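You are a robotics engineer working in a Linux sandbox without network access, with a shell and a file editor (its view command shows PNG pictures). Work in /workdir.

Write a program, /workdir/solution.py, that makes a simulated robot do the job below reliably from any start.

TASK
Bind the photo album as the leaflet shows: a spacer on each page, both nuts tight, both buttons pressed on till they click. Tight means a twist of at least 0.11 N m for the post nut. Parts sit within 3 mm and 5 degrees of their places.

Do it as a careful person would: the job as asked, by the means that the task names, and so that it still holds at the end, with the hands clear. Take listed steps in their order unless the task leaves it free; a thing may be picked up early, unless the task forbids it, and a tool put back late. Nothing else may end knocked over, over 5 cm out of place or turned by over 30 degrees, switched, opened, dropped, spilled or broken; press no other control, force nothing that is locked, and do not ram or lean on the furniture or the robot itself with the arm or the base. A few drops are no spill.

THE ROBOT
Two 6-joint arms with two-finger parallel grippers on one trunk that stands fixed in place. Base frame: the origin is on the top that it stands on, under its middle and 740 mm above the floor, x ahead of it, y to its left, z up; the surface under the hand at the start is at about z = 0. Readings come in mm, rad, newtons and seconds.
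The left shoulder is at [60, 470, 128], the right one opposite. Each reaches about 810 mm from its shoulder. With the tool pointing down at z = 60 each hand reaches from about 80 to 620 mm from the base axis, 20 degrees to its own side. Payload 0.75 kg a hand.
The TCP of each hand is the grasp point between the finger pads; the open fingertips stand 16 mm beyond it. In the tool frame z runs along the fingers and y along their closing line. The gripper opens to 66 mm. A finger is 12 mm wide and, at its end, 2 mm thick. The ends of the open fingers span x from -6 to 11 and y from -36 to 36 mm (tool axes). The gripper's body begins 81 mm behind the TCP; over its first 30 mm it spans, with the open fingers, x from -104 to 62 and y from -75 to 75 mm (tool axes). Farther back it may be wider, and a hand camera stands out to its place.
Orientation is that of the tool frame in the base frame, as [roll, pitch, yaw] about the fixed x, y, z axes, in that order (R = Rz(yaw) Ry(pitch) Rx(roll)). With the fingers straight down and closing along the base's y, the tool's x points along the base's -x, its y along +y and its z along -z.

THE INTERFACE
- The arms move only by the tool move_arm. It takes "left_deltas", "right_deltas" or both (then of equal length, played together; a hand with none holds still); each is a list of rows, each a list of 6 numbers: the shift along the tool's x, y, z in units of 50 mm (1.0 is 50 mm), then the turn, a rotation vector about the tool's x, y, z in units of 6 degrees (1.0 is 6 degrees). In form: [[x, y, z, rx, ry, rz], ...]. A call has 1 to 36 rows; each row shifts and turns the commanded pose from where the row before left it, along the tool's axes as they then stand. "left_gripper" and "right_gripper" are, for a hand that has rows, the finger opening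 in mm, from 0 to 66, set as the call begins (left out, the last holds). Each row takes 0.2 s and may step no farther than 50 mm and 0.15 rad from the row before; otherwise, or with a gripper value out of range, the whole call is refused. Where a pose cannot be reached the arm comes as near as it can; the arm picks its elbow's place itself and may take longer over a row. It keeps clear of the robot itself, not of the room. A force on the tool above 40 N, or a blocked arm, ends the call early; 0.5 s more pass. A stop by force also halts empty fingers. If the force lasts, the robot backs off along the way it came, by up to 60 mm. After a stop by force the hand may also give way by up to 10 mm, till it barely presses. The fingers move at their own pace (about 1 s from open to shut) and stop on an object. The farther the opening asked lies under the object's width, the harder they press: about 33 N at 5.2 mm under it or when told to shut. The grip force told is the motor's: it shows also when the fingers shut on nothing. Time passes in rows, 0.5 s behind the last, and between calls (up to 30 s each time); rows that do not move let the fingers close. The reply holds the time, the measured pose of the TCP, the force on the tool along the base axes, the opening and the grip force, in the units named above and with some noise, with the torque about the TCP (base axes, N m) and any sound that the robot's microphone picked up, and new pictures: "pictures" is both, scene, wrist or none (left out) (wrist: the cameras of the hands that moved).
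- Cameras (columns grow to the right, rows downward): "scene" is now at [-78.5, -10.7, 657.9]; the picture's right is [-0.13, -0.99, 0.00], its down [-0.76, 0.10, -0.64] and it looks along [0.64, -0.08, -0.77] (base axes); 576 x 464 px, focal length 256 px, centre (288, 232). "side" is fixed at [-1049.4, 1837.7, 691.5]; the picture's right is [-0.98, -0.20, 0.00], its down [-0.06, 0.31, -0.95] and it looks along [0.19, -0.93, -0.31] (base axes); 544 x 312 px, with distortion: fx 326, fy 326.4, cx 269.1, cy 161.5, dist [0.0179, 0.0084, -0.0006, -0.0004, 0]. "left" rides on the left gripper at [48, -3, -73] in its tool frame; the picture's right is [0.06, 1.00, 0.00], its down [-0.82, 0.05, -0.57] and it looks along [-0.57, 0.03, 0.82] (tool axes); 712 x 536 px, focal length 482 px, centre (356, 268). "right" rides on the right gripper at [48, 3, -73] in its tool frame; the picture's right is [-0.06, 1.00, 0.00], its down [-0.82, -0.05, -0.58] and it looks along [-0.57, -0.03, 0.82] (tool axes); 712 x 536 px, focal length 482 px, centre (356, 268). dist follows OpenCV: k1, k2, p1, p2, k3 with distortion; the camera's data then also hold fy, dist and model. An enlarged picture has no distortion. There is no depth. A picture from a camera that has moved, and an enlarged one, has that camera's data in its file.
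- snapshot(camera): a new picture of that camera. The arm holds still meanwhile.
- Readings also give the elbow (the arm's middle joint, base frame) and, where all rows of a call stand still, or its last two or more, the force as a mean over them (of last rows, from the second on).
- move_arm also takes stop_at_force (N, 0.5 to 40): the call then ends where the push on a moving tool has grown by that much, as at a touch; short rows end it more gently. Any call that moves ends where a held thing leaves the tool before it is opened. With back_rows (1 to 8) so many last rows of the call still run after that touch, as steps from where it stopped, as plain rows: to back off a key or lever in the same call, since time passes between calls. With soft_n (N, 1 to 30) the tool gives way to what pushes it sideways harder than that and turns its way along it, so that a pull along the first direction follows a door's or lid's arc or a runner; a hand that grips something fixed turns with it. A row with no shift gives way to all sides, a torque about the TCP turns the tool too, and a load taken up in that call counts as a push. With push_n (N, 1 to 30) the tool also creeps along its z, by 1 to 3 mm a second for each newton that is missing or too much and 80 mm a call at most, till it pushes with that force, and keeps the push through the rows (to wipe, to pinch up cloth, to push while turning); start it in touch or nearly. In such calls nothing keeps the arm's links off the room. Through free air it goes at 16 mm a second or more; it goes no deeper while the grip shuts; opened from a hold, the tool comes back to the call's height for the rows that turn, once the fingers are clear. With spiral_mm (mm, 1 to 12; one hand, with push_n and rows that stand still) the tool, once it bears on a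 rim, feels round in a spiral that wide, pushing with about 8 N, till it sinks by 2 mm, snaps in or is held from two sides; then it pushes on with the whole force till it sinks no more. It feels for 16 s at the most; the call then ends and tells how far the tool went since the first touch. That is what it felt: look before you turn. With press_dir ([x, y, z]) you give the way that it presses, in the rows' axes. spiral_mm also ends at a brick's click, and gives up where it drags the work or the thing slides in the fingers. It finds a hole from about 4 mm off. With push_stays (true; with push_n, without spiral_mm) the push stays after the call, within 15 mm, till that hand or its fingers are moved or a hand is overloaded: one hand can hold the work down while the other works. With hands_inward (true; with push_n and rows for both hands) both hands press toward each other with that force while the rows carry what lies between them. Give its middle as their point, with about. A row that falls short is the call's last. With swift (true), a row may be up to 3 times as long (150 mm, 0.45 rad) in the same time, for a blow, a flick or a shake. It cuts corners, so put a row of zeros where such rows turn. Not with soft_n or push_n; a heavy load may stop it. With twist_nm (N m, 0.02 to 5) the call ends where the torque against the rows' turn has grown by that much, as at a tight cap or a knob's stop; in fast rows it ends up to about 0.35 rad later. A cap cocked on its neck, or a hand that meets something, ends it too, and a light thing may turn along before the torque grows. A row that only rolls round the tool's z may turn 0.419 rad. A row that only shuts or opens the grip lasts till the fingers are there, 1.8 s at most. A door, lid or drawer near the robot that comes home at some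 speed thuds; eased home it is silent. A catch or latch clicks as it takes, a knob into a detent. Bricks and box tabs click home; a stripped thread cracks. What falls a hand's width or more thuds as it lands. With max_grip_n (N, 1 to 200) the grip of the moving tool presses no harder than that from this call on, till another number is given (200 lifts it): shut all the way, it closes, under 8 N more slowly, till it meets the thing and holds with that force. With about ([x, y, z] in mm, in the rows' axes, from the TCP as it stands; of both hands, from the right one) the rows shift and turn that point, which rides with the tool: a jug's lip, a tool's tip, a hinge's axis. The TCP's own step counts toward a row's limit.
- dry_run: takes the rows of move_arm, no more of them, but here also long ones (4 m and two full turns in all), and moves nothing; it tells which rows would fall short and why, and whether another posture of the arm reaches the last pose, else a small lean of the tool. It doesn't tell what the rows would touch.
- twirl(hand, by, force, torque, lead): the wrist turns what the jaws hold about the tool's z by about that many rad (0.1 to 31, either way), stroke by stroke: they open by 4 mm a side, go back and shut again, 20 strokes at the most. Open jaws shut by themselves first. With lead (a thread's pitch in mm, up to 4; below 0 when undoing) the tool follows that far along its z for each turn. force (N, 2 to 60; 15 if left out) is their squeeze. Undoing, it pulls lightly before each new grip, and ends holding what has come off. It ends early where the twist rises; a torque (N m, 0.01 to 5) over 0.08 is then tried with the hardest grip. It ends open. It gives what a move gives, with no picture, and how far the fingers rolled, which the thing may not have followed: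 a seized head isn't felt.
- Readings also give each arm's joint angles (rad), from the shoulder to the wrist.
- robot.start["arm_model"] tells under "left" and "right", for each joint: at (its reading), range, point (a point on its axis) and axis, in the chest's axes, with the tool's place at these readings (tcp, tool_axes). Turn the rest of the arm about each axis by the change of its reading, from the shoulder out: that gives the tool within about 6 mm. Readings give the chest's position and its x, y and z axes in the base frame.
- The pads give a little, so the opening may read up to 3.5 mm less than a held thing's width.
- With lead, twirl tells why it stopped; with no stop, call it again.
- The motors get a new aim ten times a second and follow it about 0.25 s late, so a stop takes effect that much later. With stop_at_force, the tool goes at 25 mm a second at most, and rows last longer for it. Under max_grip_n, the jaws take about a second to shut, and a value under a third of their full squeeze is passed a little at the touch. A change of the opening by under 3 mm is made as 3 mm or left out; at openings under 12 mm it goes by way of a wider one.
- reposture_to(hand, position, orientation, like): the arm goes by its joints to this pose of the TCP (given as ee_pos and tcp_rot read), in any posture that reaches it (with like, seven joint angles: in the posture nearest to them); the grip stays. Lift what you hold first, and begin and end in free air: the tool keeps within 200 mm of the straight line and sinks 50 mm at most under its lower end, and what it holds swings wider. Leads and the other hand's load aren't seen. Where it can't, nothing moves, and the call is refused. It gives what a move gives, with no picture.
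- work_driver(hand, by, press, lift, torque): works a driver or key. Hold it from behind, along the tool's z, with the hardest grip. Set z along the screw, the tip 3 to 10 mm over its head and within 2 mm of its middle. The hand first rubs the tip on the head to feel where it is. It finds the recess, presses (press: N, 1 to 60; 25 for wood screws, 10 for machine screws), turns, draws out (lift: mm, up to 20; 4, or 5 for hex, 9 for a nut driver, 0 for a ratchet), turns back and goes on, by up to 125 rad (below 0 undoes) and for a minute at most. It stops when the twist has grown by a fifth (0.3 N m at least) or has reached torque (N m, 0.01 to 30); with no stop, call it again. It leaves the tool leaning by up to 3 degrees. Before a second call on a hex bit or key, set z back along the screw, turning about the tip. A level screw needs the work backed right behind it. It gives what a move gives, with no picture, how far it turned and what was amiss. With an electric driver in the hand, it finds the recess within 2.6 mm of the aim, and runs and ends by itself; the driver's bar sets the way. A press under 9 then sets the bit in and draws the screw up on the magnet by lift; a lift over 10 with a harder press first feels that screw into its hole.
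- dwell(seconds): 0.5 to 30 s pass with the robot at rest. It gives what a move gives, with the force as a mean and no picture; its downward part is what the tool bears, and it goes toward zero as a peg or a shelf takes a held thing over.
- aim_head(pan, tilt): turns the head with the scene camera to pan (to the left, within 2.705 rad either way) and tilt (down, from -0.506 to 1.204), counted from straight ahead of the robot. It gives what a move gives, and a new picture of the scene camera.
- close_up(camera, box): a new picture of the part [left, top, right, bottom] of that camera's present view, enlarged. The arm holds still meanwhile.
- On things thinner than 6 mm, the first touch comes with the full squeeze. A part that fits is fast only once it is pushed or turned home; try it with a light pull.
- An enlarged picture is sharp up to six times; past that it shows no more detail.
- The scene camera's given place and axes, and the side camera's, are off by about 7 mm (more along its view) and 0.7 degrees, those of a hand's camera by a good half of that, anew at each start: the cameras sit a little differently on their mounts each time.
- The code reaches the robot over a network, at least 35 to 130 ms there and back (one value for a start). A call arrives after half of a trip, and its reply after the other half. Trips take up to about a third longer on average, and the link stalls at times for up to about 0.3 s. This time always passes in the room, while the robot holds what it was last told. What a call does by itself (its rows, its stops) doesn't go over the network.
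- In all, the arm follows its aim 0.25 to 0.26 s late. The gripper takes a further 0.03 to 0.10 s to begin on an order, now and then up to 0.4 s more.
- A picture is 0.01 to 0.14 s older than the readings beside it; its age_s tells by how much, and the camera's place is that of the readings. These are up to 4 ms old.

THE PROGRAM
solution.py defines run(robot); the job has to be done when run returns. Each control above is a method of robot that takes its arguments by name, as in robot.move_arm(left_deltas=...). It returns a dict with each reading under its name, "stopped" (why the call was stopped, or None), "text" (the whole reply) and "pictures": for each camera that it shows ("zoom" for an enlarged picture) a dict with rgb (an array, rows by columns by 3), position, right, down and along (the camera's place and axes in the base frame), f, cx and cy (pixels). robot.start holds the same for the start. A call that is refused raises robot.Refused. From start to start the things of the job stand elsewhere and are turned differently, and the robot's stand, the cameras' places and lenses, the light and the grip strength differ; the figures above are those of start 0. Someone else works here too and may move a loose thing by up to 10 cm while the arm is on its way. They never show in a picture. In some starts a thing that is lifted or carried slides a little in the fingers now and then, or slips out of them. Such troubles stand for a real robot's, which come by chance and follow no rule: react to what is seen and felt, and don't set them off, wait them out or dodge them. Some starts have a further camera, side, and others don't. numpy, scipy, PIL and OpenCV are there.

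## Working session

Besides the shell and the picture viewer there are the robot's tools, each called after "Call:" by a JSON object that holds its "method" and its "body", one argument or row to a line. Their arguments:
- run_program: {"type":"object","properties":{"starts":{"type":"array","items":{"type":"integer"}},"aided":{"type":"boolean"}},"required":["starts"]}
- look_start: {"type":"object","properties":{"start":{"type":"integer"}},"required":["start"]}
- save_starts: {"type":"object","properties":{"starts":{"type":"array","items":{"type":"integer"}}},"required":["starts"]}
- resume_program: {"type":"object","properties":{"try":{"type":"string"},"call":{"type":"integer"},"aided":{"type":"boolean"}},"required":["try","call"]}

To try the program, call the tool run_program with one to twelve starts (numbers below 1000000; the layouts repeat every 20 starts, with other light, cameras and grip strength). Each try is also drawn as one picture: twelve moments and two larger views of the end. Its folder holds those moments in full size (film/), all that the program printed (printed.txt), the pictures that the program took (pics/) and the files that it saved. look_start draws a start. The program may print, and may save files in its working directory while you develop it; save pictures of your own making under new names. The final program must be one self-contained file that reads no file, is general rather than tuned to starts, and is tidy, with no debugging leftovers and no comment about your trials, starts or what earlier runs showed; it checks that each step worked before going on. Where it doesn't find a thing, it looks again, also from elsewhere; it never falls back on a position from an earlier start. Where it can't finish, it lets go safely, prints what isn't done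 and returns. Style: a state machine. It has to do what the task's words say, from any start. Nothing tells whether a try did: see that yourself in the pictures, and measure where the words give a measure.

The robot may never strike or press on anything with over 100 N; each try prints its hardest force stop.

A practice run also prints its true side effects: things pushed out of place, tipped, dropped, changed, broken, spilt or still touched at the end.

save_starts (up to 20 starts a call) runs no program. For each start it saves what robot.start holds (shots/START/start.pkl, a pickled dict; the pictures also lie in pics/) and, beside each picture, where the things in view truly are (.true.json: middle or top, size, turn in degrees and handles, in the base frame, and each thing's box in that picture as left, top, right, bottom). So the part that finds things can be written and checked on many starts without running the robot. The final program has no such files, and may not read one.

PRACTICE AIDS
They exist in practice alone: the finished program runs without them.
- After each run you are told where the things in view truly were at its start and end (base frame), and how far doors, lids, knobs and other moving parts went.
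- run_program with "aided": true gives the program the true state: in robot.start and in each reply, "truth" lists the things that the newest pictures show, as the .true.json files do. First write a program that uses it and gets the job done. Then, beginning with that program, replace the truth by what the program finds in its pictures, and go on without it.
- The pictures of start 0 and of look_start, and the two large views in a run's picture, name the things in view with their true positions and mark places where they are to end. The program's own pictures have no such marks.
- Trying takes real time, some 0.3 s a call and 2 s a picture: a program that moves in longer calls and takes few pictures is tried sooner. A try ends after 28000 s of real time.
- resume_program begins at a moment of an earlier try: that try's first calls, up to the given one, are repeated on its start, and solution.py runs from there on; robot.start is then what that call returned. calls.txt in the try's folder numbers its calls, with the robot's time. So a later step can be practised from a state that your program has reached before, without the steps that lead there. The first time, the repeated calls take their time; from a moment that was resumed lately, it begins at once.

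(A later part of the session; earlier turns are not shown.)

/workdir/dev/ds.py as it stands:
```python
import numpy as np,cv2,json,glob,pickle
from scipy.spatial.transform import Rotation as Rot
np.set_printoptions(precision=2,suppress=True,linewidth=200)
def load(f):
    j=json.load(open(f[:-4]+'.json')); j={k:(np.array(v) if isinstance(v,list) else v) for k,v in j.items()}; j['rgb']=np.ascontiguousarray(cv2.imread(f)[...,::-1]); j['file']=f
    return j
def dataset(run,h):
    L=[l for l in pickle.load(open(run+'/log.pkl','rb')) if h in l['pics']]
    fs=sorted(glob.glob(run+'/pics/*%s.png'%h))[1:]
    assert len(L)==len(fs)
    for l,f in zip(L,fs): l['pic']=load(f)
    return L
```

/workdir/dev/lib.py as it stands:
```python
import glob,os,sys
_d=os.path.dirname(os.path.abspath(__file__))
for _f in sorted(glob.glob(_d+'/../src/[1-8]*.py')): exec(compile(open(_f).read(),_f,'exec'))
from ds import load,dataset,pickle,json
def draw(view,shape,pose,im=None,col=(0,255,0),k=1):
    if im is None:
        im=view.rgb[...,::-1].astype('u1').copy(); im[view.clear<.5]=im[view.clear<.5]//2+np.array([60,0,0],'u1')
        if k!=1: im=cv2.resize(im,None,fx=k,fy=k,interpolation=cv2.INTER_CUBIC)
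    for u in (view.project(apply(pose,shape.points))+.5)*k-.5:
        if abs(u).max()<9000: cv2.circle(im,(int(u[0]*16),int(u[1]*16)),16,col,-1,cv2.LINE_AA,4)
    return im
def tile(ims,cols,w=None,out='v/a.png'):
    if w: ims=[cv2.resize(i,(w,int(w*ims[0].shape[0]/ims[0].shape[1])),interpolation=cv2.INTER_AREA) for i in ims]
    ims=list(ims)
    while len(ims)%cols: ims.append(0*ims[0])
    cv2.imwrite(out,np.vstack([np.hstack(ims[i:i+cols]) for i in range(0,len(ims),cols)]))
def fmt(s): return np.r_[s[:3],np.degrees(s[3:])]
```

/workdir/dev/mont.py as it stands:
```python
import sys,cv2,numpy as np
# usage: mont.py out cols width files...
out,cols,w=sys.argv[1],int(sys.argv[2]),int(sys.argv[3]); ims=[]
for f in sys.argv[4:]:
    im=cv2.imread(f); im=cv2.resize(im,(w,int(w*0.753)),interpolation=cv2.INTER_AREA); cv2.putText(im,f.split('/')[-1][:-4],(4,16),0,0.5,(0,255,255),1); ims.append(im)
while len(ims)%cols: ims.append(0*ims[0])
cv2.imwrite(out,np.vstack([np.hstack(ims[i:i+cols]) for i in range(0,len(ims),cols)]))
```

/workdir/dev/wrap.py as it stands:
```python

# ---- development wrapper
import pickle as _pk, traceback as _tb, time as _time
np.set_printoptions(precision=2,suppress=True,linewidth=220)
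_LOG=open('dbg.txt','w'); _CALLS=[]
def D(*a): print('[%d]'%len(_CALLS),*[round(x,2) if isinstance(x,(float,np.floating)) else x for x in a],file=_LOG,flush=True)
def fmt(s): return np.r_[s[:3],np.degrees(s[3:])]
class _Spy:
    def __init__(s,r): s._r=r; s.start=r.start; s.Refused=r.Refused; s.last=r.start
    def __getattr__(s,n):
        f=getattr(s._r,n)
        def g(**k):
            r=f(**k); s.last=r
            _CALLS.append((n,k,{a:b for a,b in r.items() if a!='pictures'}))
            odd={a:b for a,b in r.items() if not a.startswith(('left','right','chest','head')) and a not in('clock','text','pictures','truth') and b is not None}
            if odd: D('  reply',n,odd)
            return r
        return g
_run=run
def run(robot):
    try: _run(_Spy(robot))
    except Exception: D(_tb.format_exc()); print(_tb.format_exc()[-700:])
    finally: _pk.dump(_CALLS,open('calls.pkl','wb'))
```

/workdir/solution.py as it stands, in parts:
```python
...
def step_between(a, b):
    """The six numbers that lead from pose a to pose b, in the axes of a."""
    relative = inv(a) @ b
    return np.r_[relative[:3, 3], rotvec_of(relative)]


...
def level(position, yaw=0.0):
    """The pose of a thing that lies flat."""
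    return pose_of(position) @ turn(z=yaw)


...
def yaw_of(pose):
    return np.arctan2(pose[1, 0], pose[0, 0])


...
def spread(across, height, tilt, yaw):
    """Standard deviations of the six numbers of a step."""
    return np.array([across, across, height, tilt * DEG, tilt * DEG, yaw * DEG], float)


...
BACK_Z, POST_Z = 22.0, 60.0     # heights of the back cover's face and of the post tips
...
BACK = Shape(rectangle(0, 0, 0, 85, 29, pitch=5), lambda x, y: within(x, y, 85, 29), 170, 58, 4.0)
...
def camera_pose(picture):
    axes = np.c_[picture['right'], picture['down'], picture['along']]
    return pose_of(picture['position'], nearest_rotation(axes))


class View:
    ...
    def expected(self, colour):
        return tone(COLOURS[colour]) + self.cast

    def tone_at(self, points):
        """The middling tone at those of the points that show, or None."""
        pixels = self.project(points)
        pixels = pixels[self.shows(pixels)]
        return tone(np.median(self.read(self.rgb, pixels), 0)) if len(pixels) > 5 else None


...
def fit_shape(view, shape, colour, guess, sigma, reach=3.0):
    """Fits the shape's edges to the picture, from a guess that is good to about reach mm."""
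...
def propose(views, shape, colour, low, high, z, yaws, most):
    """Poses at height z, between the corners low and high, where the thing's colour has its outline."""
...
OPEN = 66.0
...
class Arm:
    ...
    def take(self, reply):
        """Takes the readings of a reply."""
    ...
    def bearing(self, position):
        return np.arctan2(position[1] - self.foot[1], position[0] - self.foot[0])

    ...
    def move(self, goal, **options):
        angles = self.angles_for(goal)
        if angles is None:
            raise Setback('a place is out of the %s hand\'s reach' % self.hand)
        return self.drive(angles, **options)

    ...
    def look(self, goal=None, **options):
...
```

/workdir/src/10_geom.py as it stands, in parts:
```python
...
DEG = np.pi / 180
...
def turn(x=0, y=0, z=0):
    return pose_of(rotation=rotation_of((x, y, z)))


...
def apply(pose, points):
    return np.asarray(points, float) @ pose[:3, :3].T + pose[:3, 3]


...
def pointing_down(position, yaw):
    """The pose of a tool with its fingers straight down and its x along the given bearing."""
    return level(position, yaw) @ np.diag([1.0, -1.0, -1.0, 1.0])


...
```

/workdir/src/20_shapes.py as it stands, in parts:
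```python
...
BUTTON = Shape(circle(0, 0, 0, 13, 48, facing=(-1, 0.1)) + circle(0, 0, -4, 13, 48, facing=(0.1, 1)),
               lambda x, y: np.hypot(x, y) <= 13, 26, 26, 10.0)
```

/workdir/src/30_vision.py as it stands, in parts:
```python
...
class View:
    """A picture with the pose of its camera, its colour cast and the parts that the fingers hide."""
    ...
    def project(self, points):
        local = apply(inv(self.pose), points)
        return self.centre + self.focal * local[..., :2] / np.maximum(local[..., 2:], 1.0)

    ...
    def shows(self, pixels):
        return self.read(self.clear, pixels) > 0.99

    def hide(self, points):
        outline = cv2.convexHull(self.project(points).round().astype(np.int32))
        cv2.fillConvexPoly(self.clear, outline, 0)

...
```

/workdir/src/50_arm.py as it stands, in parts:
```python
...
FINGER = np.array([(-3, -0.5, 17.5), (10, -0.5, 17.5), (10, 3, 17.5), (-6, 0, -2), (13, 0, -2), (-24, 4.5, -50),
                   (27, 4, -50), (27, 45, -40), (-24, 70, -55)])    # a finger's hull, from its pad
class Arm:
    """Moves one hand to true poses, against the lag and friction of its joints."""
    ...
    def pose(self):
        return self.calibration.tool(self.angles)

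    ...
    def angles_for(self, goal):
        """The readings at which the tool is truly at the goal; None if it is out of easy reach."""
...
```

```bash
cd /workdir; cat runs/020_start18/dbg.txt | sed 's/move_arm {.stopped.: .stopped in row/STOP row/; s/; the commanded.*//' | cut -c1-170 | paste -sd' ' | sed 's/ \[\([0-9]*\)\] \(step\|run\|shut\|pushed\)/\n[\1] \2/g; s/  */ /g'
```

```text
[2] up [-2.92 -1.02 2.14] [3] back 2.69 [-4.11 -0.26 1.07] [4] move [1.66 1.89 5.88] [7] at [ 0.18 -1.68 -3.01] [12] at [ 0. 0.33 -7.06] [15] move [ 2.18 2.62 12.31] [19] at [-0.36 0.1 -5.71]
[20] shut F [ 8.5 -10.6 -0.4] T [0.11 0.06 0.01] w 18.6 32.8 q6 2.691 [20] [-0.36 0.18 -5.71]
[21] pushed F [ 6.5 -7.8 4.6] T [ 0.19 0.21 -0.07] w 18.6 33.1 q6 2.690 [22] [-0.19 -0.04 -5.92] [([375.0, -29.0, 51.0], -91.0), ([397.0, 30.0, 57.0], 58.0)]
[23] run F [-4.4 7.5 7.9] T [0. 0.01 0.07] w 18.6 33.1 q6 0.102 [24] [-0.07 -0.26 -6.64] [([375.0, -30.0, 51.0], -91.0), ([398.0, 29.0, 57.0], -92.0)]
[25] step F [-6.9 10.5 6.5] T [-0.03 0.1 0.09] w 18.6 33.1 q6 -0.002 [25] [ 0.01 -0.31 -6.67] [([375.0, -30.0, 51.0], -91.0), ([398.0, 29.0, 57.0], -97.0)]
[26] step F [-7.3 10.8 6.7] T [-0.02 0.07 0.11] w 18.6 32.8 q6 -0.102 [26] [-0.01 -0.37 -6.68] [([376.0, -30.0, 51.0], -91.0), ([398.0, 29.0, 57.0], -103.0)]
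[27] step F [-1.3 3.9 8. ] T [0.17 0.19 0.11] w 18.6 33.0 q6 -0.204 [27] [ 0.11 -0.34 -6.78] [([376.0, -30.0, 51.0], -91.0), ([398.0, 29.0, 57.0], -109.0)]
[28] step F [-3.3 5. 8.9] T [0.17 0.15 0.08] w 18.6 32.7 q6 -0.298 [28] [ 0.23 -0.23 -6.98] [([376.0, -30.0, 51.0], -91.0), ([398.0, 29.0, 57.0], -114.0)]
[29] step F [-0.5 2.3 10.1] T [0.21 0.31 0.09] w 18.6 32.5 q6 -0.401 [29] [ 0.37 -0.22 -7.07] [([376.0, -30.0, 51.0], -91.0), ([398.0, 29.0, 57.0], -120.0)]
[30] step F [-2.4 3.6 9. ] T [0.13 0.2 0.11] w 18.6 32.9 q6 -0.503 [30] [ 0.41 -0.26 -7.07] [([376.0, -30.0, 51.0], -91.0), ([398.0, 29.0, 57.0], -126.0)]
[31] step F [-1.5 5. 8.8] T [0.14 0.15 0.13] w 18.6 32.8 q6 -0.596 [31] [ 0.45 -0.34 -7.17] [([376.0, -30.0, 51.0], -91.0), ([398.0, 29.0, 57.0], -131.0)]
[32] step F [-3. 4.7 8.9] T [0.11 0.15 0.15] w 18.6 32.5 q6 -0.701 [32] [ 0.5 -0.34 -7.07] [([376.0, -30.0, 51.0], -91.0), ([398.0, 29.0, 57.0], -137.0)]
[33] step F [ 0.4 -0.3 13. ] T [0.25 0.46 0.15] w 18.6 33.5 q6 -0.796 [33] [ 0.65 -0.37 -7.17] [([376.0, -30.0, 51.0], -91.0), ([398.0, 29.0, 57.0], -143.0)]
[34] step F [-5.8 8.2 6.4] T [-0.08 0.2 0.18] w 18.6 32.9 q6 -0.887 [34] [ 0.67 -0.39 -7.1 ] [([376.0, -30.0, 51.0], -91.0), ([398.0, 29.0, 57.0], -148.0)]
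[35] step F [-2.2 3.2 9.1] T [0.26 0.3 0.21] w 18.6 32.7 q6 -0.994 [35] [ 0.5 -0.84 -7.41] [([376.0, -30.0, 51.0], -91.0), ([398.0, 29.0, 57.0], -152.0)]
[36] step F [-7.4 10. 6.7] T [-0.06 0.2 0.21] w 18.6 33.4 q6 -1.093 [36] [ 0.25 -1.38 -7.13] [([376.0, -30.0, 51.0], -91.0), ([398.0, 29.0, 57.0], -152.0)]
[37] step F [-3.8 3.6 9.7] T [0.04 0.23 0.22] w 18.6 33.2 q6 -1.188 [37] [ 0.14 -1.75 -7.31] [([376.0, -30.0, 51.0], -91.0), ([398.0, 29.0, 57.0], -155.0)]
[38] step F [-8. 9.2 5.9] T [-0.03 0.1 0.23] w 18.6 32.8 q6 -1.286 [38] [-0.35 -1.96 -7.09] [([376.0, -30.0, 51.0], -91.0), ([398.0, 29.0, 57.0], -160.0)]
[39] step F [ 2. -1.4 12.1] T [0.38 0.26 0.21] w 18.9 32.9 q6 -1.389 [39] [-0.57 -2.31 -7.29] [([376.0, -30.0, 51.0], -91.0), ([398.0, 29.0, 57.0], -163.0)]
[40] step F [ 2.8 -3.3 11.4] T [0.4 0.28 0.22] w 18.9 33.5 q6 -1.489 [40] [-0.21 -2. -7.6 ] [([376.0, -30.0, 51.0], -91.0), ([398.0, 29.0, 57.0], -168.0)]
[41] step F [ 0.8 0.6 11.9] T [0.36 0.17 0.26] w 18.9 33.2 q6 -1.588 [41] [-0.45 -2.07 -7.67] [([376.0, -30.0, 51.0], -91.0), ([398.0, 29.0, 57.0], -171.0)]
[42] step F [ 1.8 -1.9 11.4] T [0.37 0.35 0.21] w 18.9 33.1 q6 -1.684 [42] [-1.29 -2.4 -7.76] [([376.0, -30.0, 51.0], -91.0), ([398.0, 29.0, 56.0], -171.0)]
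[43] step F [ 1.7 -2.2 11.8] T [0.34 0.22 0.16] w 18.9 33.7 q6 -1.788 [43] [-1.45 -2.25 -8.24] [([376.0, -30.0, 51.0], -91.0), ([398.0, 29.0, 56.0], -172.0)]
[44] step F [-4.1 3.9 6.8] T [0.16 0.03 0.22] w 18.6 33.1 q6 -1.892 [44] [-1.98 -1.95 -8.51] [([376.0, -30.0, 51.0], -91.0), ([398.0, 29.0, 57.0], -172.0)]
[45] step F [-3.4 2.8 8.5] T [0.13 0.01 0.24] w 18.6 32.4 q6 -1.986 [45] [-2.1 -1.75 -8.78] [([376.0, -30.0, 51.0], -91.0), ([398.0, 29.0, 57.0], -173.0)]
[46] step F [-5.3 7. 6.7] T [ 0.09 -0.03 0.26] w 18.6 32.6 q6 -2.089 [46] [-1.86 -1.46 -9.06] [([376.0, -30.0, 51.0], -91.0), ([398.0, 29.0, 57.0], -173.0)]
```

```bash
cd /workdir
python3 - <<'E'
import json,glob
for s in range(20):
    seen={}
    for f in glob.glob('shots/%d/pics/*.true.json'%s):
        for t in json.load(open(f))['things']: seen[(t['name'],tuple(t['centre']))]=t
    T=list(seen.values())
    print(s,' '.join('%s(%d,%d,%d|%d)'%(t['name'].split()[-1][:3],*t['centre'],t['tilt']) for t in sorted(T,key=lambda t:t['name']) if t['name'] not in('album page','spacer strip','front cover','back cover')))
E
python3 -c "
import pickle
C=pickle.load(open('runs/020_start18/calls.pkl','rb'))
print([k for k in C[25][2]]); print(C[25][2]['text'][:600])"
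```

```text
0 nut(292,370,14|0) nut(163,148,7|0) but(305,-477,6|5) but(174,-208,6|0)
1 nut(246,445,14|0) nut(34,226,7|0) but(248,-348,13|0) but(60,-181,6|0)
2 nut(298,344,14|0) nut(211,342,7|0) but(297,-413,13|0) but(132,-256,6|0)
3 nut(292,370,14|0) nut(78,307,7|0) but(329,-479,9|30) but(107,-334,6|0)
4 nut(299,363,14|0) nut(238,400,14|0) but(294,-394,13|0) but(153,-308,6|0)
5 nut(296,393,14|0) nut(171,341,7|0) but(297,-433,13|0) but(248,-468,13|0)
6 nut(243,443,14|0) nut(158,366,7|0) but(248,-402,13|0) but(108,-173,6|0)
7 nut(295,344,14|0) nut(160,230,7|0) but(294,-422,13|0) but(179,-365,6|0)
8 nut(293,409,14|0) nut(216,279,9|47) but(290,-433,10|35) but(52,-165,6|0)
9 nut(298,350,14|0) nut(123,307,7|0) but(294,-422,13|0) but(201,-196,6|0)
10 nut(295,389,14|0) nut(290,425,14|0) but(298,-394,13|0) but(55,-287,6|0)
11 nut(298,373,14|0) nut(120,154,7|0) but(331,-485,10|56) but(115,-267,6|0)
12 nut(296,358,14|0) nut(224,336,14|0) boa(360,-330,8|0) but(312,-479,6|5) but(120,-223,6|0)
13 nut(297,362,14|0) nut(216,276,8|14) but(392,-478,6|0) but(115,-254,6|0)
14 nut(293,359,14|0) nut(166,161,7|0) but(294,-422,13|0) but(168,-365,6|0)
15 nut(300,373,14|0) nut(117,207,7|0) but(477,-354,9|32) but(238,-480,13|0)
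16 nut(292,370,14|0) nut(98,326,7|0) boa(363,-303,8|0) but(298,-396,13|0) but(229,-425,13|0)
17 nut(290,419,8|15) nut(112,308,7|0) but(346,-481,9|29) but(118,-275,6|0)
18 nut(292,370,14|0) nut(173,207,7|0) boa(360,-330,8|0) but(335,-479,6|5) but(165,-231,6|0)
19 nut(293,337,14|0) nut(141,203,7|0) but(294,-422,13|0) but(180,-389,6|0)
['stopped', 'text', 'clock', 'left_ee_pos', 'left_tcp_rot', 'left_wrist_force', 'left_mean force', 'left_wrist_torque', 'left_gripper_width', 'left_gripper_force', 'left_joint angles', 'left_elbow', 'right_ee_pos', 'right_tcp_rot', 'right_wrist_force', 'right_mean force', 'right_wrist_torque', 'right_gripper_width', 'right_gripper_force', 'right_joint angles', 'right_elbow', "left joints allow a turn about the tool's z of", 'chest position', 'chest axes', 'head pan, tilt', 'truth']
clock: 646.0
left_ee_pos: [396.9, 26.1, 72.5]
left_tcp_rot: [-3.071, 0.075, 2.162]
left_wrist_force: [-7.3, 10.8, 6.7]
left_mean force: [-7.53, 10.41, 6.68]
left_wrist_torque: [-0.02, 0.07, 0.11]
left_gripper_width: 18.6
left_gripper_force: 32.8
left_joint angles: [0.895, 0.738, 0.0, 0.962, 0.077, 1.374, -0.099]
left_elbow: [214.1, 278.0, 309.9]
right_ee_pos: [219.2, -337.5, 190.0]
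right_tcp_rot: [-3.131, -0.01, 3.075]
right_wrist_force: [0.7, 0.3, -1.0]
right_mean force: [-0.22, 0.16, -0.02]
right_wrist_torque: [-0.01, 0.01, 0.03]
right_gripper_width: 65.9
right_gripper_force: 0.1
right_joint
```

```bash
cd /workdir && python3 dev/mont.py v/a.png 3 576 shots/8/pics/000_scene.png shots/11/pics/000_scene.png shots/17/pics/000_scene.png shots/3/pics/000_scene.png shots/13/pics/000_scene.png shots/6/pics/000_scene.png
```

```text
(no output)
```

View /workdir/v/a.png

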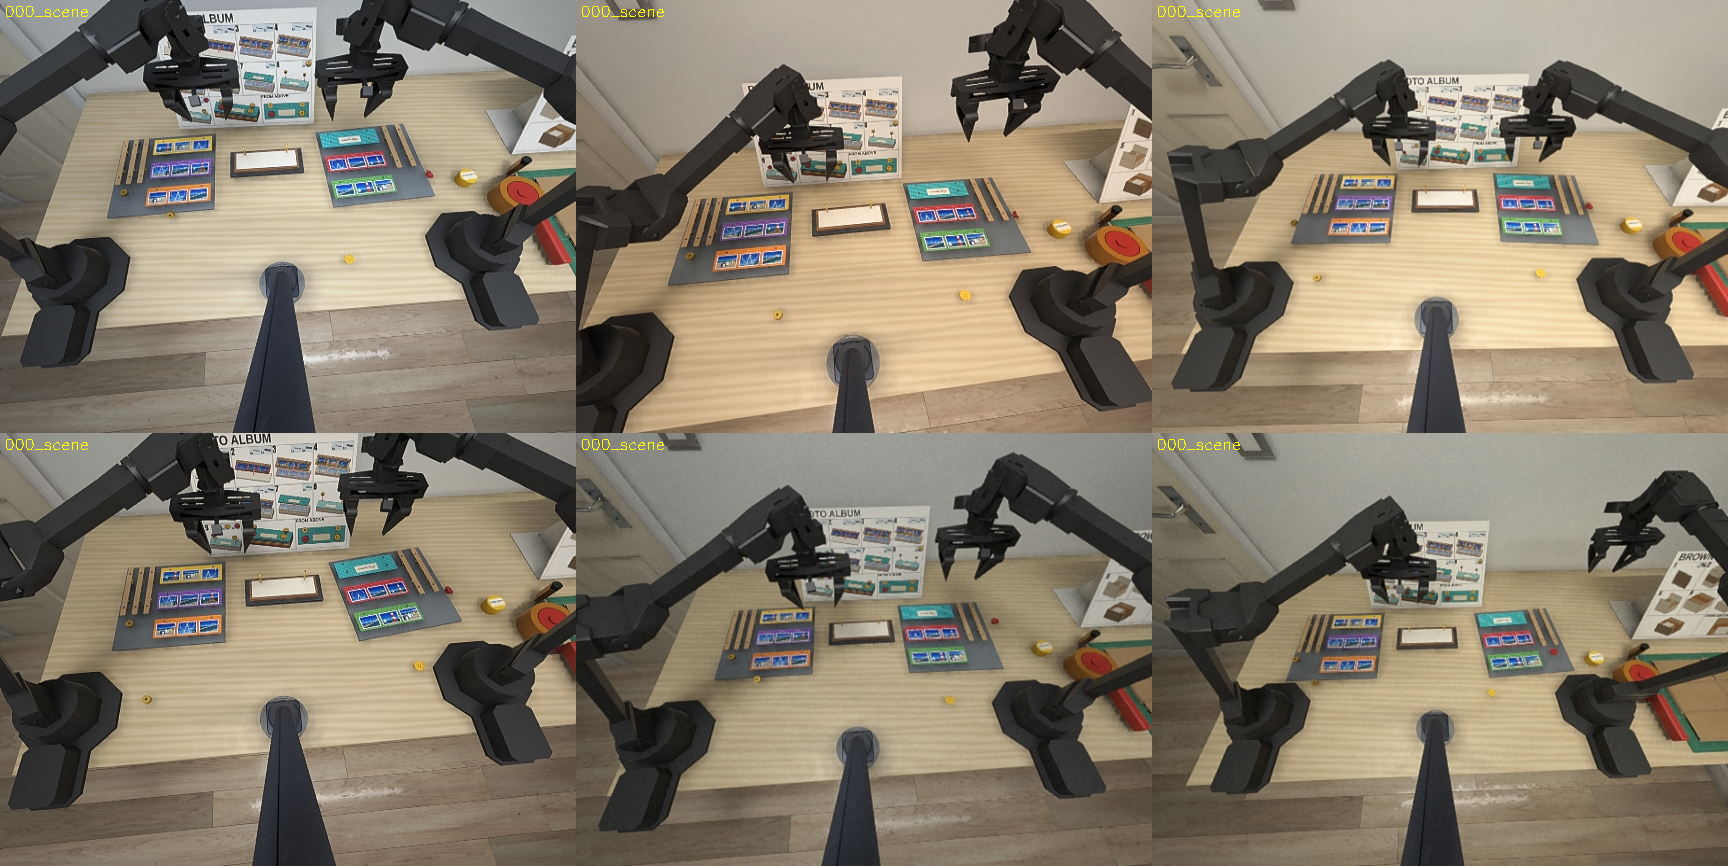

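```bash
cd /workdir && cat > dev/k1.py <<'E'
from lib import *
np.set_printoptions(precision=2,suppress=True,linewidth=200)
class R: pass
R.start=pickle.load(open('shots/0/start.pkl','rb'))
a=Arm(R,'left'); print(a.chain.limits.T); pic=R.start['pictures']['left']
for r in(110,125,140,160,580,600):
    print(r,[ (z, a.angles_for(pointing_down((60,470-r,z),np.pi/2)) is not None) for z in(15,60,130,200,260,320)])
x,y=np.meshgrid(np.arange(-40,581,15.),np.arange(-30,600,15.)); P=np.c_[x.ravel(),y.ravel(),15+0*x.ravel()]
r=norm(P[:,:2]-(60,470),axis=1); P=P[(r>125)&(r<600)&(norm(P[:,:2],axis=1)>80)]
def cover(b,r,z,lean,tw):
    g=pointing_down(np.r_[a.foot[:2]+r*np.array([np.cos(b*DEG),np.sin(b*DEG)]),z],b*DEG+np.pi+tw*DEG)@turn(y=lean*DEG)
    if a.angles_for(g) is None: return None
    v=View(pic,g@a.calibration.mount)
    for s in(1,-1): v.hide(apply(g,(FINGER+(0,33,0))*(1,s,1)))
    ok=np.all([v.shows(v.project(P+d)) for d in[(18,0,0),(-18,0,0),(0,18,0),(0,-18,0)]],0); d=v.pose[:3,3]-P
    return ok&(norm(d,axis=1)<480)&(d[:,2]/norm(d,axis=1)>.72)
if __name__=='__main__':
    C={}
    for k in itertools.product(range(-100,11,10),(200,260,320,380,440),(240,290),(0,15,30),(0,)):
        c=cover(*k)
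        if c is not None: C[k]=c
    left=np.ones(len(P),bool)
    for i in range(9):
        k=max(C,key=lambda k:(C[k]&left).sum()); left&=~C[k]; print(k,C[k].mean(),left.mean())
    for S in([(b,r,270,l,0) for r,l,bs in((210,20,(-85,-25)),(340,15,(-5,-35,-65,-95)),(450,10,(-70,-40,-10))) for b in bs],
             [(b,r,270,l,0) for r,l,bs in((230,25,(-80,-20)),(350,10,(-5,-33,-62,-90))) for b in bs]):
        cs=[cover(*k) for k in S]; print([c is not None for c in cs]); n=np.sum([c for c in cs if c is not None],0); print((n>0).mean(),(n>1).mean(),P[n==0][::6,:2].astype(int).tolist())
E
cd dev && cd .. && OMP_NUM_THREADS=1 python3 dev/k1.py
```

```text
[[-3.05 -1.82  0.03 -3.05 -1.83 -3.05]
 [ 3.05  1.22  3.11  3.05  2.2   3.05]]
110 [(15, True), (60, True), (130, True), (200, True), (260, True), (320, True)]
125 [(15, True), (60, True), (130, True), (200, True), (260, True), (320, True)]
140 [(15, True), (60, True), (130, True), (200, True), (260, True), (320, True)]
160 [(15, True), (60, True), (130, True), (200, True), (260, True), (320, True)]
580 [(15, True), (60, True), (130, False), (200, False), (260, False), (320, False)]
600 [(15, False), (60, False), (130, False), (200, False), (260, False), (320, False)]
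(-50, 260, 290, 15, 0) 0.3448763250883392 0.6551236749116608
(-10, 200, 290, 15, 0) 0.31307420494699645 0.4148409893992933
(-90, 200, 290, 15, 0) 0.26219081272084804 0.2275618374558304
(-20, 320, 290, 15, 0) 0.2862190812720848 0.15265017667844524
(-60, 440, 290, 0, 0) 0.1420494699646643 0.10600706713780919
(10, 200, 240, 30, 0) 0.18021201413427562 0.06996466431095406
(0, 260, 290, 0, 0) 0.21130742049469964 0.045229681978798585
(-100, 200, 240, 30, 0) 0.1872791519434629 0.02402826855123675
(-50, 380, 240, 15, 0) 0.2254416961130742 0.007067137809187279
[True, True, True, True, True, True, False, False, False]
0.8968197879858657 0.4431095406360424 [[380, 105], [335, 165], [-40, 225], [185, 240], [200, 255], [200, 270], [230, 285], [20, 345], [125, 360], [320, 465], [185, 495], [185, 510], [185, 525], [185, 540], [440, 540], [185, 555], [455, 555], [-25, 570], [215, 570], [455, 570], [545, 570], [125, 585], [215, 585], [470, 585], [560, 585]]
[True, True, True, True, True, True]
0.8650176678445229 0.38021201413427563 [[185, 0], [365, 135], [-25, 165], [-25, 180], [-10, 195], [20, 210], [215, 225], [5, 240], [-25, 255], [260, 255], [230, 270], [215, 285], [230, 300], [-40, 330], [20, 345], [-25, 375], [185, 495], [185, 510], [365, 510], [350, 525], [305, 540], [485, 540], [185, 555], [365, 555], [545, 555], [185, 570], [365, 570], [530, 570], [-10, 585], [170, 585], [350, 585], [515, 585]]
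```

```bash
cd /workdir && ls runs/019_start18/pics | grep right.png | tr '\n' ' '; python3 - <<'E'
import cv2,glob,numpy as np
fs=sorted(glob.glob('runs/019_start18/pics/*right.png'))
fs=[fs[i] for i in(-9,-8,-7,-6,-1)]; print(fs)
ims=[cv2.imread(f) for f in fs]; ims.append(cv2.imread(sorted(glob.glob('runs/019_start18/pics/*left.png'))[-20]))
cv2.imwrite('v/a.png',np.vstack([np.hstack([cv2.resize(i,(534,402),interpolation=cv2.INTER_AREA) for i in ims[k:k+3]]) for k in(0,3)]))
E
```

```text
476_right.png 477_right.png 488_right.png 499_right.png 501_right.png 503_right.png 505_right.png 507_right.png 513_right.png ['runs/019_start18/pics/476_right.png', 'runs/019_start18/pics/477_right.png', 'runs/019_start18/pics/488_right.png', 'runs/019_start18/pics/499_right.png', 'runs/019_start18/pics/513_right.png']Traceback (most recent call last):
  File "<stdin>", line 4, in <module>
IndexError: list index out of range
```

View /workdir/v/a.png

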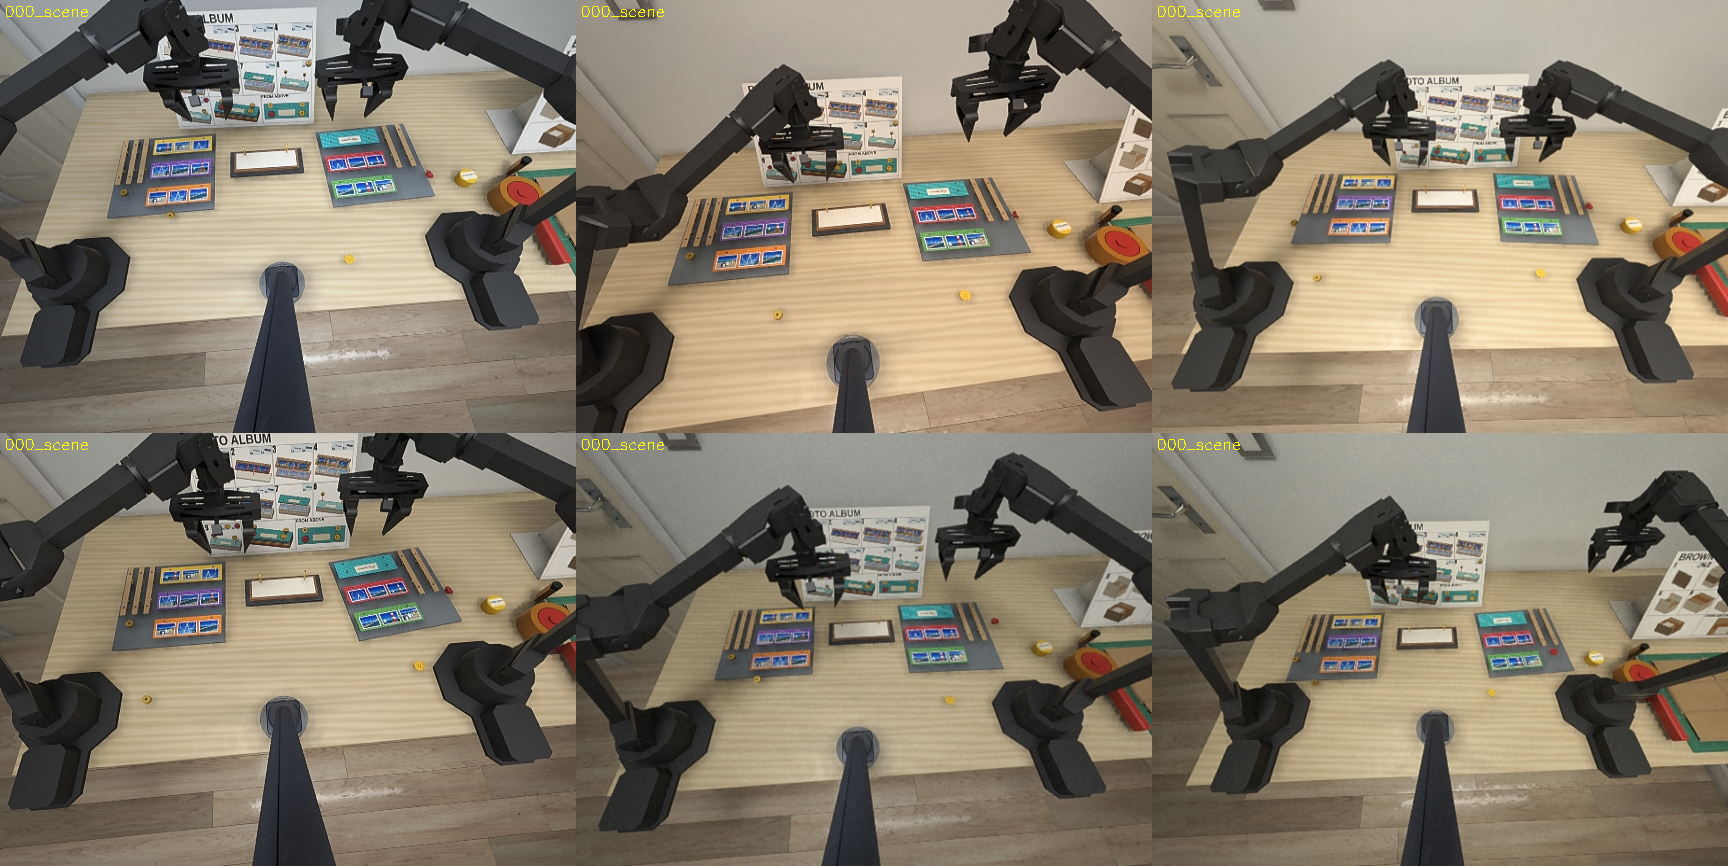

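```bash
cd /workdir && cat > dev/q1.py <<'E'
SWEEP=[(b,r,z,l) for r,z,l,bs in((200,240,30,(-100,-60,-20,15)),(260,290,15,(-85,-50,-15)),(390,250,10,(-68,-45,-22,0))) for b in bs]
def park(arm):
    p=arm.pose; p[2,3]=max(p[2,3],130); arm.move(pointing_down(p[:3,3],yaw_of(p))) if arm.angles_for(pointing_down(p[:3,3],yaw_of(p))) is not None else None
    arm.move(pointing_down((250,arm.side*330,190),np.pi))
def calibrate(arm,album):
    s=arm.side; records=[]; yaw=yaw_of(album)+(np.pi if s>0 else 0)
    base=lambda along,across,z,y=0: pointing_down(apply(album,(-s*along,across,z)),yaw+s*y*DEG)
    for goal in [base(90,0,125),base(95,-10,135,40),base(95,0,110)@turn(y=-0.3),base(85,-25,135)@turn(y=0.3),base(90,0,115)@turn(x=0.3),base(90,0,115)@turn(x=-0.3),base(60,-45,150,90),base(90,10,135,-35),base(70,10,85)]:
        if arm.angles_for(goal) is None: D('skip view'); continue
        v=arm.look(goal,grip=OPEN); wide=not records
        p=propose([v],BACK,'white',album[:2,3]-60,album[:2,3]+60,BACK_Z,yaw_of(album)+np.arange(-9,10,3)*DEG,1)
        f=fit_shape(v,BACK,'white',p[0][1],spread(10,10,6,6),10 if wide else 4)
        D(arm.hand,'tray',f.support,f.count,f.off_colour,v.tone_at(apply(f.pose,BACK.face))-v.expected('white'))
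        if f.support>.75 and f.count>55:
            cov=inv(f.information+1e-6*np.eye(6))+np.diag(spread(.06,.06,.04,.04)**2)
            records.append((arm.angles,inv(v.pose)@f.pose,np.linalg.cholesky(inv(cov)).T)); e=arm.calibrate(records,album)
    D('calib',norm(e,axis=1),np.degrees(arm.calibration.numbers[:6]),arm.calibration.numbers[16:19])
def pack(a,v,**k): return dict(k,hand=a.hand,rgb=v.rgb.astype('u1'),pose=v.pose,f=v.focal,c=v.centre,clear=v.clear>0.5,tool=a.pose)
def run(robot):
    arms={h:Arm(robot,h) for h in('left','right')}; T=robot.start['truth']; data=[]
    for a in arms.values(): a.take(robot.last); park(a)
    p=robot.aim_head(pan=0,tilt=.9)['pictures']['scene']; v=View(p,camera_pose(p))
    P=propose([v],BACK,'white',(200,-200),(500,200),BACK_Z,np.arange(-110,-69,5)*DEG,1); g=fit_shape(v,BACK,'white',P[0][1],spread(5,.1,.05,5),6)
    album=level(np.r_[g.pose[:2,3],BACK_Z],yaw_of(g.pose)); D('album',album[:3,3],yaw_of(album)/DEG,P[0][0],g.support,g.count)
    true=min([(375,-30),(375,20),(325,20)],key=lambda c:norm(album[:2,3]-c)); E=album@inv(level(np.r_[true,BACK_Z],-np.pi/2))
    for a in arms.values():
        a.take(robot.last); calibrate(a,album); s=a.side
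        for b,r,z,l in SWEEP:
            b*=s*DEG; g=pointing_down(np.r_[a.foot[:2]+r*np.array([np.cos(b),np.sin(b)]),z],b+np.pi)@turn(y=l*DEG)
            if a.angles_for(g) is None: D('skip',b,r); continue
            data.append(pack(a,a.look(g),kind='sweep'))
        for t in T:
            if t['name'] not in('post nut','snap button') or t['centre'][1]*s<0: continue
            c=apply(E,t['centre']); b=a.bearing(c); near=norm(c[:2]-a.foot[:2]); D(t['name'],t['centre'],t['tilt'],near)
            a.move(pointing_down(c+(0,0,150),b+np.pi))
            for h,tw in((120,0),(70,0),(70,1.57),(70,-1.57),(70,2.7),(38,2.7),(38,0)):
                g=pointing_down(c+(0,0,h),b+np.pi+tw)
                if a.angles_for(g) is None: D('skip',h,tw); continue
                v=a.look(g,grip=46); data.append(pack(a,v,kind='part',truth=t,h=h,tw=tw)); D('  at',h,tw,fmt(step_between(g,a.pose)))
            a.move(pointing_down(c+(0,0,150),b+np.pi),grip=OPEN)
        park(a)
    _pk.dump(dict(data=data,E=E,album=album,T=T),open('data.pkl','wb'))
E
cat src/[1-5]*.py dev/q1.py dev/wrap.py > solution.py
```

```text
(no output)
```

Call:
{"method": "run_program", "body": {
  "starts": [8,11,17,15,3,13],
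  "aided": true
}}

```text
start 8: the program ran to its end; ended at 273 s after 89 calls; force stops 0; side effects: none; picture: runs/021_start8/film.png
truly, at the start (base frame, mm): album page middle [350.0, -235.0, 19.0], turned -87.0 degrees; spacer strip middle [405.0, 433.0, 18.0], turned 1.0 degrees; album page middle [274.0, 260.0, 19.0], turned -89.0 degrees; spacer strip middle [406.0, 403.0, 18.0], turned 1.0 degrees; album page middle [454.0, 264.0, 19.0], turned -89.0 degrees; spacer strip middle [407.0, 373.0, 18.0], turned 1.0 degrees; album page middle [260.0, -239.0, 19.0], turned -87.0 degrees; spacer strip middle [401.0, -348.0, 18.0], turned 3.0 degrees; album page middle [364.0, 262.0, 19.0], turned -89.0 degrees; spacer strip middle [403.0, -390.0, 18.0], turned 3.0 degrees; front cover middle [440.0, -230.0, 21.0], turned -87.0 degrees; post nut middle [293.0, 409.0, 14.0], turned -89.0 degrees; post nut middle [216.0, 279.0, 9.0], turned 17.0 degrees; snap button middle [290.0, -433.0, 10.0], turned 106.0 degrees; snap button middle [52.0, -165.0, 6.0], turned 67.0 degrees; back cover middle [375.0, 20.0, 39.0], turned -90.0 degrees
truly, at the end (base frame, mm): album page middle [350.0, -235.0, 19.0], turned -87.0 degrees; spacer strip middle [405.0, 433.0, 18.0], turned 1.0 degrees; album page middle [274.0, 260.0, 19.0], turned -89.0 degrees; spacer strip middle [406.0, 403.0, 18.0], turned 1.0 degrees; album page middle [454.0, 264.0, 19.0], turned -89.0 degrees; spacer strip middle [407.0, 373.0, 18.0], turned 1.0 degrees; album page middle [260.0, -239.0, 19.0], turned -87.0 degrees; spacer strip middle [401.0, -348.0, 18.0], turned 3.0 degrees; album page middle [364.0, 262.0, 19.0], turned -89.0 degrees; spacer strip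 middle [403.0, -390.0, 18.0], turned 3.0 degrees; front cover middle [440.0, -230.0, 21.0], turned -87.0 degrees; post nut middle [293.0, 409.0, 14.0], turned -89.0 degrees; post nut middle [216.0, 279.0, 9.0], turned 17.0 degrees; snap button middle [290.0, -433.0, 10.0], turned 106.0 degrees; snap button middle [52.0, -165.0, 6.0], turned 67.0 degrees; right page board middle [352.0, -283.0, 8.0], turned -87.0 degrees

start 11: the program ran to its end; ended at 282 s after 89 calls; force stops 0; side effects: none; picture: runs/021_start11/film.png
truly, at the start (base frame, mm): album page middle [355.0, -291.0, 19.0], turned -92.0 degrees; spacer strip middle [411.0, 393.0, 18.0], turned -1.0 degrees; album page middle [274.0, 225.0, 19.0], turned -91.0 degrees; spacer strip middle [411.0, 363.0, 18.0], turned -1.0 degrees; album page middle [454.0, 223.0, 19.0], turned -91.0 degrees; spacer strip middle [410.0, 333.0, 18.0], turned -1.0 degrees; album page middle [266.0, -288.0, 19.0], turned -92.0 degrees; spacer strip middle [397.0, -408.0, 18.0], turned -2.0 degrees; album page middle [364.0, 224.0, 19.0], turned -91.0 degrees; spacer strip middle [396.0, -450.0, 18.0], turned -2.0 degrees; front cover middle [445.0, -294.0, 21.0], turned -92.0 degrees; post nut middle [298.0, 373.0, 14.0], turned -91.0 degrees; post nut middle [120.0, 154.0, 7.0], turned 151.0 degrees; snap button middle [331.0, -485.0, 10.0], turned 169.0 degrees; snap button middle [115.0, -267.0, 6.0], turned 78.0 degrees; back cover middle [375.0, -30.0, 39.0], turned -90.0 degrees
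truly, at the end (base frame, mm): album page middle [355.0, -291.0, 19.0], turned -92.0 degrees; spacer strip middle [411.0, 393.0, 18.0], turned -1.0 degrees; album page middle [274.0, 225.0, 19.0], turned -91.0 degrees; spacer strip middle [411.0, 363.0, 18.0], turned -1.0 degrees; album page middle [454.0, 223.0, 19.0], turned -91.0 degrees; spacer strip middle [410.0, 333.0, 18.0], turned -1.0 degrees; album page middle [266.0, -288.0, 19.0], turned -92.0 degrees; spacer strip middle [397.0, -408.0, 18.0], turned -2.0 degrees; album page middle [364.0, 224.0, 19.0], turned -91.0 degrees; spacer strip middle [396.0, -450.0, 18.0], turned -2.0 degrees; front cover middle [445.0, -294.0, 21.0], turned -92.0 degrees; post nut middle [298.0, 373.0, 14.0], turned -91.0 degrees; post nut middle [120.0, 154.0, 7.0], turned 151.0 degrees; snap button middle [331.0, -485.0, 10.0], turned 169.0 degrees; snap button middle [115.0, -267.0, 6.0], turned 78.0 degrees; right page board middle [354.0, -339.0, 8.0], turned -92.0 degrees

start 17: the program ran to its end; ended at 277 s after 89 calls; force stops 0; side effects: none; picture: runs/021_start17/film.png
truly, at the start (base frame, mm): album page middle [355.0, -284.0, 19.0], turned -93.0 degrees; spacer strip middle [405.0, 392.0, 18.0], turned 0.0 degrees; album page middle [270.0, 222.0, 19.0], turned -90.0 degrees; spacer strip middle [405.0, 362.0, 18.0], turned 0.0 degrees; album page middle [450.0, 222.0, 19.0], turned -90.0 degrees; spacer strip middle [405.0, 332.0, 18.0], turned 0.0 degrees; album page middle [266.0, -280.0, 19.0], turned -93.0 degrees; spacer strip middle [395.0, -402.0, 18.0], turned -3.0 degrees; album page middle [360.0, 222.0, 19.0], turned -90.0 degrees; spacer strip middle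 [393.0, -444.0, 18.0], turned -3.0 degrees; front cover middle [445.0, -289.0, 21.0], turned -93.0 degrees; post nut middle [290.0, 419.0, 8.0], turned -76.0 degrees; post nut middle [112.0, 308.0, 7.0], turned 123.0 degrees; snap button middle [346.0, -481.0, 9.0], turned 75.0 degrees; snap button middle [118.0, -275.0, 6.0], turned -36.0 degrees; back cover middle [375.0, -30.0, 39.0], turned -90.0 degrees
truly, at the end (base frame, mm): album page middle [355.0, -284.0, 19.0], turned -93.0 degrees; spacer strip middle [405.0, 392.0, 18.0], turned 0.0 degrees; album page middle [270.0, 222.0, 19.0], turned -90.0 degrees; spacer strip middle [405.0, 362.0, 18.0], turned 0.0 degrees; album page middle [450.0, 222.0, 19.0], turned -90.0 degrees; spacer strip middle [405.0, 332.0, 18.0], turned 0.0 degrees; album page middle [266.0, -280.0, 19.0], turned -93.0 degrees; spacer strip middle [395.0, -402.0, 18.0], turned -3.0 degrees; album page middle [360.0, 222.0, 19.0], turned -90.0 degrees; spacer strip middle [393.0, -444.0, 18.0], turned -3.0 degrees; front cover middle [445.0, -289.0, 21.0], turned -93.0 degrees; post nut middle [290.0, 419.0, 8.0], turned -76.0 degrees; post nut middle [112.0, 308.0, 7.0], turned 123.0 degrees; snap button middle [346.0, -481.0, 9.0], turned 75.0 degrees; snap button middle [118.0, -275.0, 6.0], turned -36.0 degrees; right page board middle [353.0, -332.0, 8.0], turned -93.0 degrees

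start 15: the program ran to its end; ended at 35 s after 14 calls; force stops 0; side effects: none; picture: runs/021_start15/film.png
truly, at the start (base frame, mm): album page middle [334.0, -309.0, 19.0], turned -98.0 degrees; spacer strip middle [413.0, 395.0, 18.0], turned 0.0 degrees; album page middle [278.0, 225.0, 19.0], turned -90.0 degrees; spacer strip middle [413.0, 365.0, 18.0], turned 0.0 degrees; album page middle [458.0, 225.0, 19.0], turned -90.0 degrees; spacer strip middle [413.0, 335.0, 18.0], turned 0.0 degrees; album page middle [245.0, -297.0, 19.0], turned -98.0 degrees; spacer strip middle [363.0, -430.0, 18.0], turned -8.0 degrees; album page middle [368.0, 225.0, 19.0], turned -90.0 degrees; spacer strip middle [358.0, -471.0, 18.0], turned -8.0 degrees; front cover middle [424.0, -321.0, 21.0], turned -98.0 degrees; post nut middle [300.0, 373.0, 14.0], turned -90.0 degrees; post nut middle [117.0, 207.0, 7.0], turned 150.0 degrees; snap button middle [477.0, -354.0, 9.0], turned -106.0 degrees; snap button middle [238.0, -480.0, 13.0], turned 30.0 degrees; back cover middle [375.0, -30.0, 39.0], turned -90.0 degrees
truly, at the end (base frame, mm): album page middle [334.0, -309.0, 19.0], turned -98.0 degrees; spacer strip middle [413.0, 395.0, 18.0], turned 0.0 degrees; album page middle [278.0, 225.0, 19.0], turned -90.0 degrees; spacer strip middle [413.0, 365.0, 18.0], turned 0.0 degrees; album page middle [458.0, 225.0, 19.0], turned -90.0 degrees; spacer strip middle [413.0, 335.0, 18.0], turned 0.0 degrees; album page middle [245.0, -297.0, 19.0], turned -98.0 degrees; spacer strip middle [363.0, -430.0, 18.0], turned -8.0 degrees; album page middle [368.0, 225.0, 19.0], turned -90.0 degrees; spacer strip middle [358.0, -471.0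, 18.0], turned -8.0 degrees; front cover middle [424.0, -321.0, 21.0], turned -98.0 degrees; post nut middle [300.0, 373.0, 14.0], turned -90.0 degrees; post nut middle [117.0, 207.0, 7.0], turned 150.0 degrees; snap button middle [477.0, -354.0, 9.0], turned -106.0 degrees; snap button middle [238.0, -480.0, 13.0], turned 30.0 degrees; left page board middle [368.0, 273.0, 8.0], turned -90.0 degrees
Traceback (most recent call last):
  File "solution.py", line 670, in run
    try: _run(_Spy(robot))
         ~~~~^^^^^^^^^^^^^
  File "solution.py", line 634, in run
    a.take(robot.last); calibrate(a,album); s=a.side
                        ~~~~~~~~~^^^^^^^^^
  File "solution.py", line 624, in calibrate
    D('calib',norm(e,axis=1),np.degrees(arm.calibration.numbers[:6]),arm.calibration.numbers[16:19])
                   ^
UnboundLocalError: cannot access local variable 'e' where it is not associated with a value

start 3: the program ran to its end; ended at 277 s after 89 calls; force stops 0; side effects: none; picture: runs/021_start3/film.png
truly, at the start (base frame, mm): album page middle [342.0, -280.0, 19.0], turned -82.0 degrees; spacer strip middle [405.0, 392.0, 18.0], turned 0.0 degrees; album page middle [270.0, 222.0, 19.0], turned -90.0 degrees; spacer strip middle [405.0, 362.0, 18.0], turned 0.0 degrees; album page middle [450.0, 222.0, 19.0], turned -90.0 degrees; spacer strip middle [405.0, 332.0, 18.0], turned 0.0 degrees; album page middle [253.0, -292.0, 19.0], turned -82.0 degrees; spacer strip middle [402.0, -389.0, 18.0], turned 8.0 degrees; album page middle [360.0, 222.0, 19.0], turned -90.0 degrees; spacer strip middle [408.0, -430.0, 18.0], turned 8.0 degrees; front cover middle [432.0, -268.0, 21.0], turned -82.0 degrees; post nut middle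 [292.0, 370.0, 14.0], turned -90.0 degrees; post nut middle [78.0, 307.0, 7.0], turned -131.0 degrees; snap button middle [329.0, -479.0, 9.0], turned -34.0 degrees; snap button middle [107.0, -334.0, 6.0], turned -99.0 degrees; back cover middle [375.0, -30.0, 39.0], turned -90.0 degrees
truly, at the end (base frame, mm): album page middle [342.0, -280.0, 19.0], turned -82.0 degrees; spacer strip middle [405.0, 392.0, 18.0], turned 0.0 degrees; album page middle [270.0, 222.0, 19.0], turned -90.0 degrees; spacer strip middle [405.0, 362.0, 18.0], turned 0.0 degrees; album page middle [450.0, 222.0, 19.0], turned -90.0 degrees; spacer strip middle [405.0, 332.0, 18.0], turned 0.0 degrees; album page middle [253.0, -292.0, 19.0], turned -82.0 degrees; spacer strip middle [402.0, -389.0, 18.0], turned 8.0 degrees; album page middle [360.0, 222.0, 19.0], turned -90.0 degrees; spacer strip middle [408.0, -430.0, 18.0], turned 8.0 degrees; front cover middle [432.0, -268.0, 21.0], turned -82.0 degrees; post nut middle [292.0, 370.0, 14.0], turned -90.0 degrees; post nut middle [78.0, 307.0, 7.0], turned -131.0 degrees; snap button middle [329.0, -479.0, 9.0], turned -34.0 degrees; snap button middle [107.0, -334.0, 6.0], turned -99.0 degrees; right page board middle [349.0, -327.0, 8.0], turned -82.0 degrees

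start 13: the program ran to its end; ended at 274 s after 89 calls; force stops 0; side effects: none; picture: runs/021_start13/film.png
truly, at the start (base frame, mm): album page middle [350.0, -254.0, 19.0], turned -91.0 degrees; spacer strip middle [409.0, 385.0, 18.0], turned 0.0 degrees; album page middle [276.0, 214.0, 19.0], turned -90.0 degrees; spacer strip middle [410.0, 355.0, 18.0], turned 0.0 degrees; album page middle [456.0, 215.0, 19.0], turned -90.0 degrees; spacer strip middle [410.0, 325.0, 18.0], turned 0.0 degrees; album page middle [260.0, -253.0, 19.0], turned -91.0 degrees; spacer strip middle [393.0, -371.0, 18.0], turned -1.0 degrees; album page middle [366.0, 215.0, 19.0], turned -90.0 degrees; spacer strip middle [392.0, -413.0, 18.0], turned -1.0 degrees; front cover middle [440.0, -255.0, 21.0], turned -91.0 degrees; post nut middle [297.0, 362.0, 14.0], turned -90.0 degrees; post nut middle [216.0, 276.0, 8.0], turned -85.0 degrees; snap button middle [392.0, -478.0, 6.0], turned -62.0 degrees; snap button middle [115.0, -254.0, 6.0], turned 108.0 degrees; back cover middle [375.0, -30.0, 39.0], turned -90.0 degrees
truly, at the end (base frame, mm): album page middle [350.0, -254.0, 19.0], turned -91.0 degrees; spacer strip middle [409.0, 385.0, 18.0], turned 0.0 degrees; album page middle [276.0, 214.0, 19.0], turned -90.0 degrees; spacer strip middle [410.0, 355.0, 18.0], turned 0.0 degrees; album page middle [456.0, 215.0, 19.0], turned -90.0 degrees; spacer strip middle [410.0, 325.0, 18.0], turned 0.0 degrees; album page middle [260.0, -253.0, 19.0], turned -91.0 degrees; spacer strip middle [393.0, -371.0, 18.0], turned -1.0 degrees; album page middle [366.0, 215.0, 19.0], turned -90.0 degrees; spacer strip middle [392.0, -413.0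, 18.0], turned -1.0 degrees; front cover middle [440.0, -255.0, 21.0], turned -91.0 degrees; post nut middle [297.0, 362.0, 14.0], turned -90.0 degrees; post nut middle [216.0, 276.0, 8.0], turned -85.0 degrees; snap button middle [392.0, -478.0, 6.0], turned -62.0 degrees; snap button middle [115.0, -254.0, 6.0], turned 108.0 degrees; right page board middle [349.0, -302.0, 8.0], turned -91.0 degrees
```

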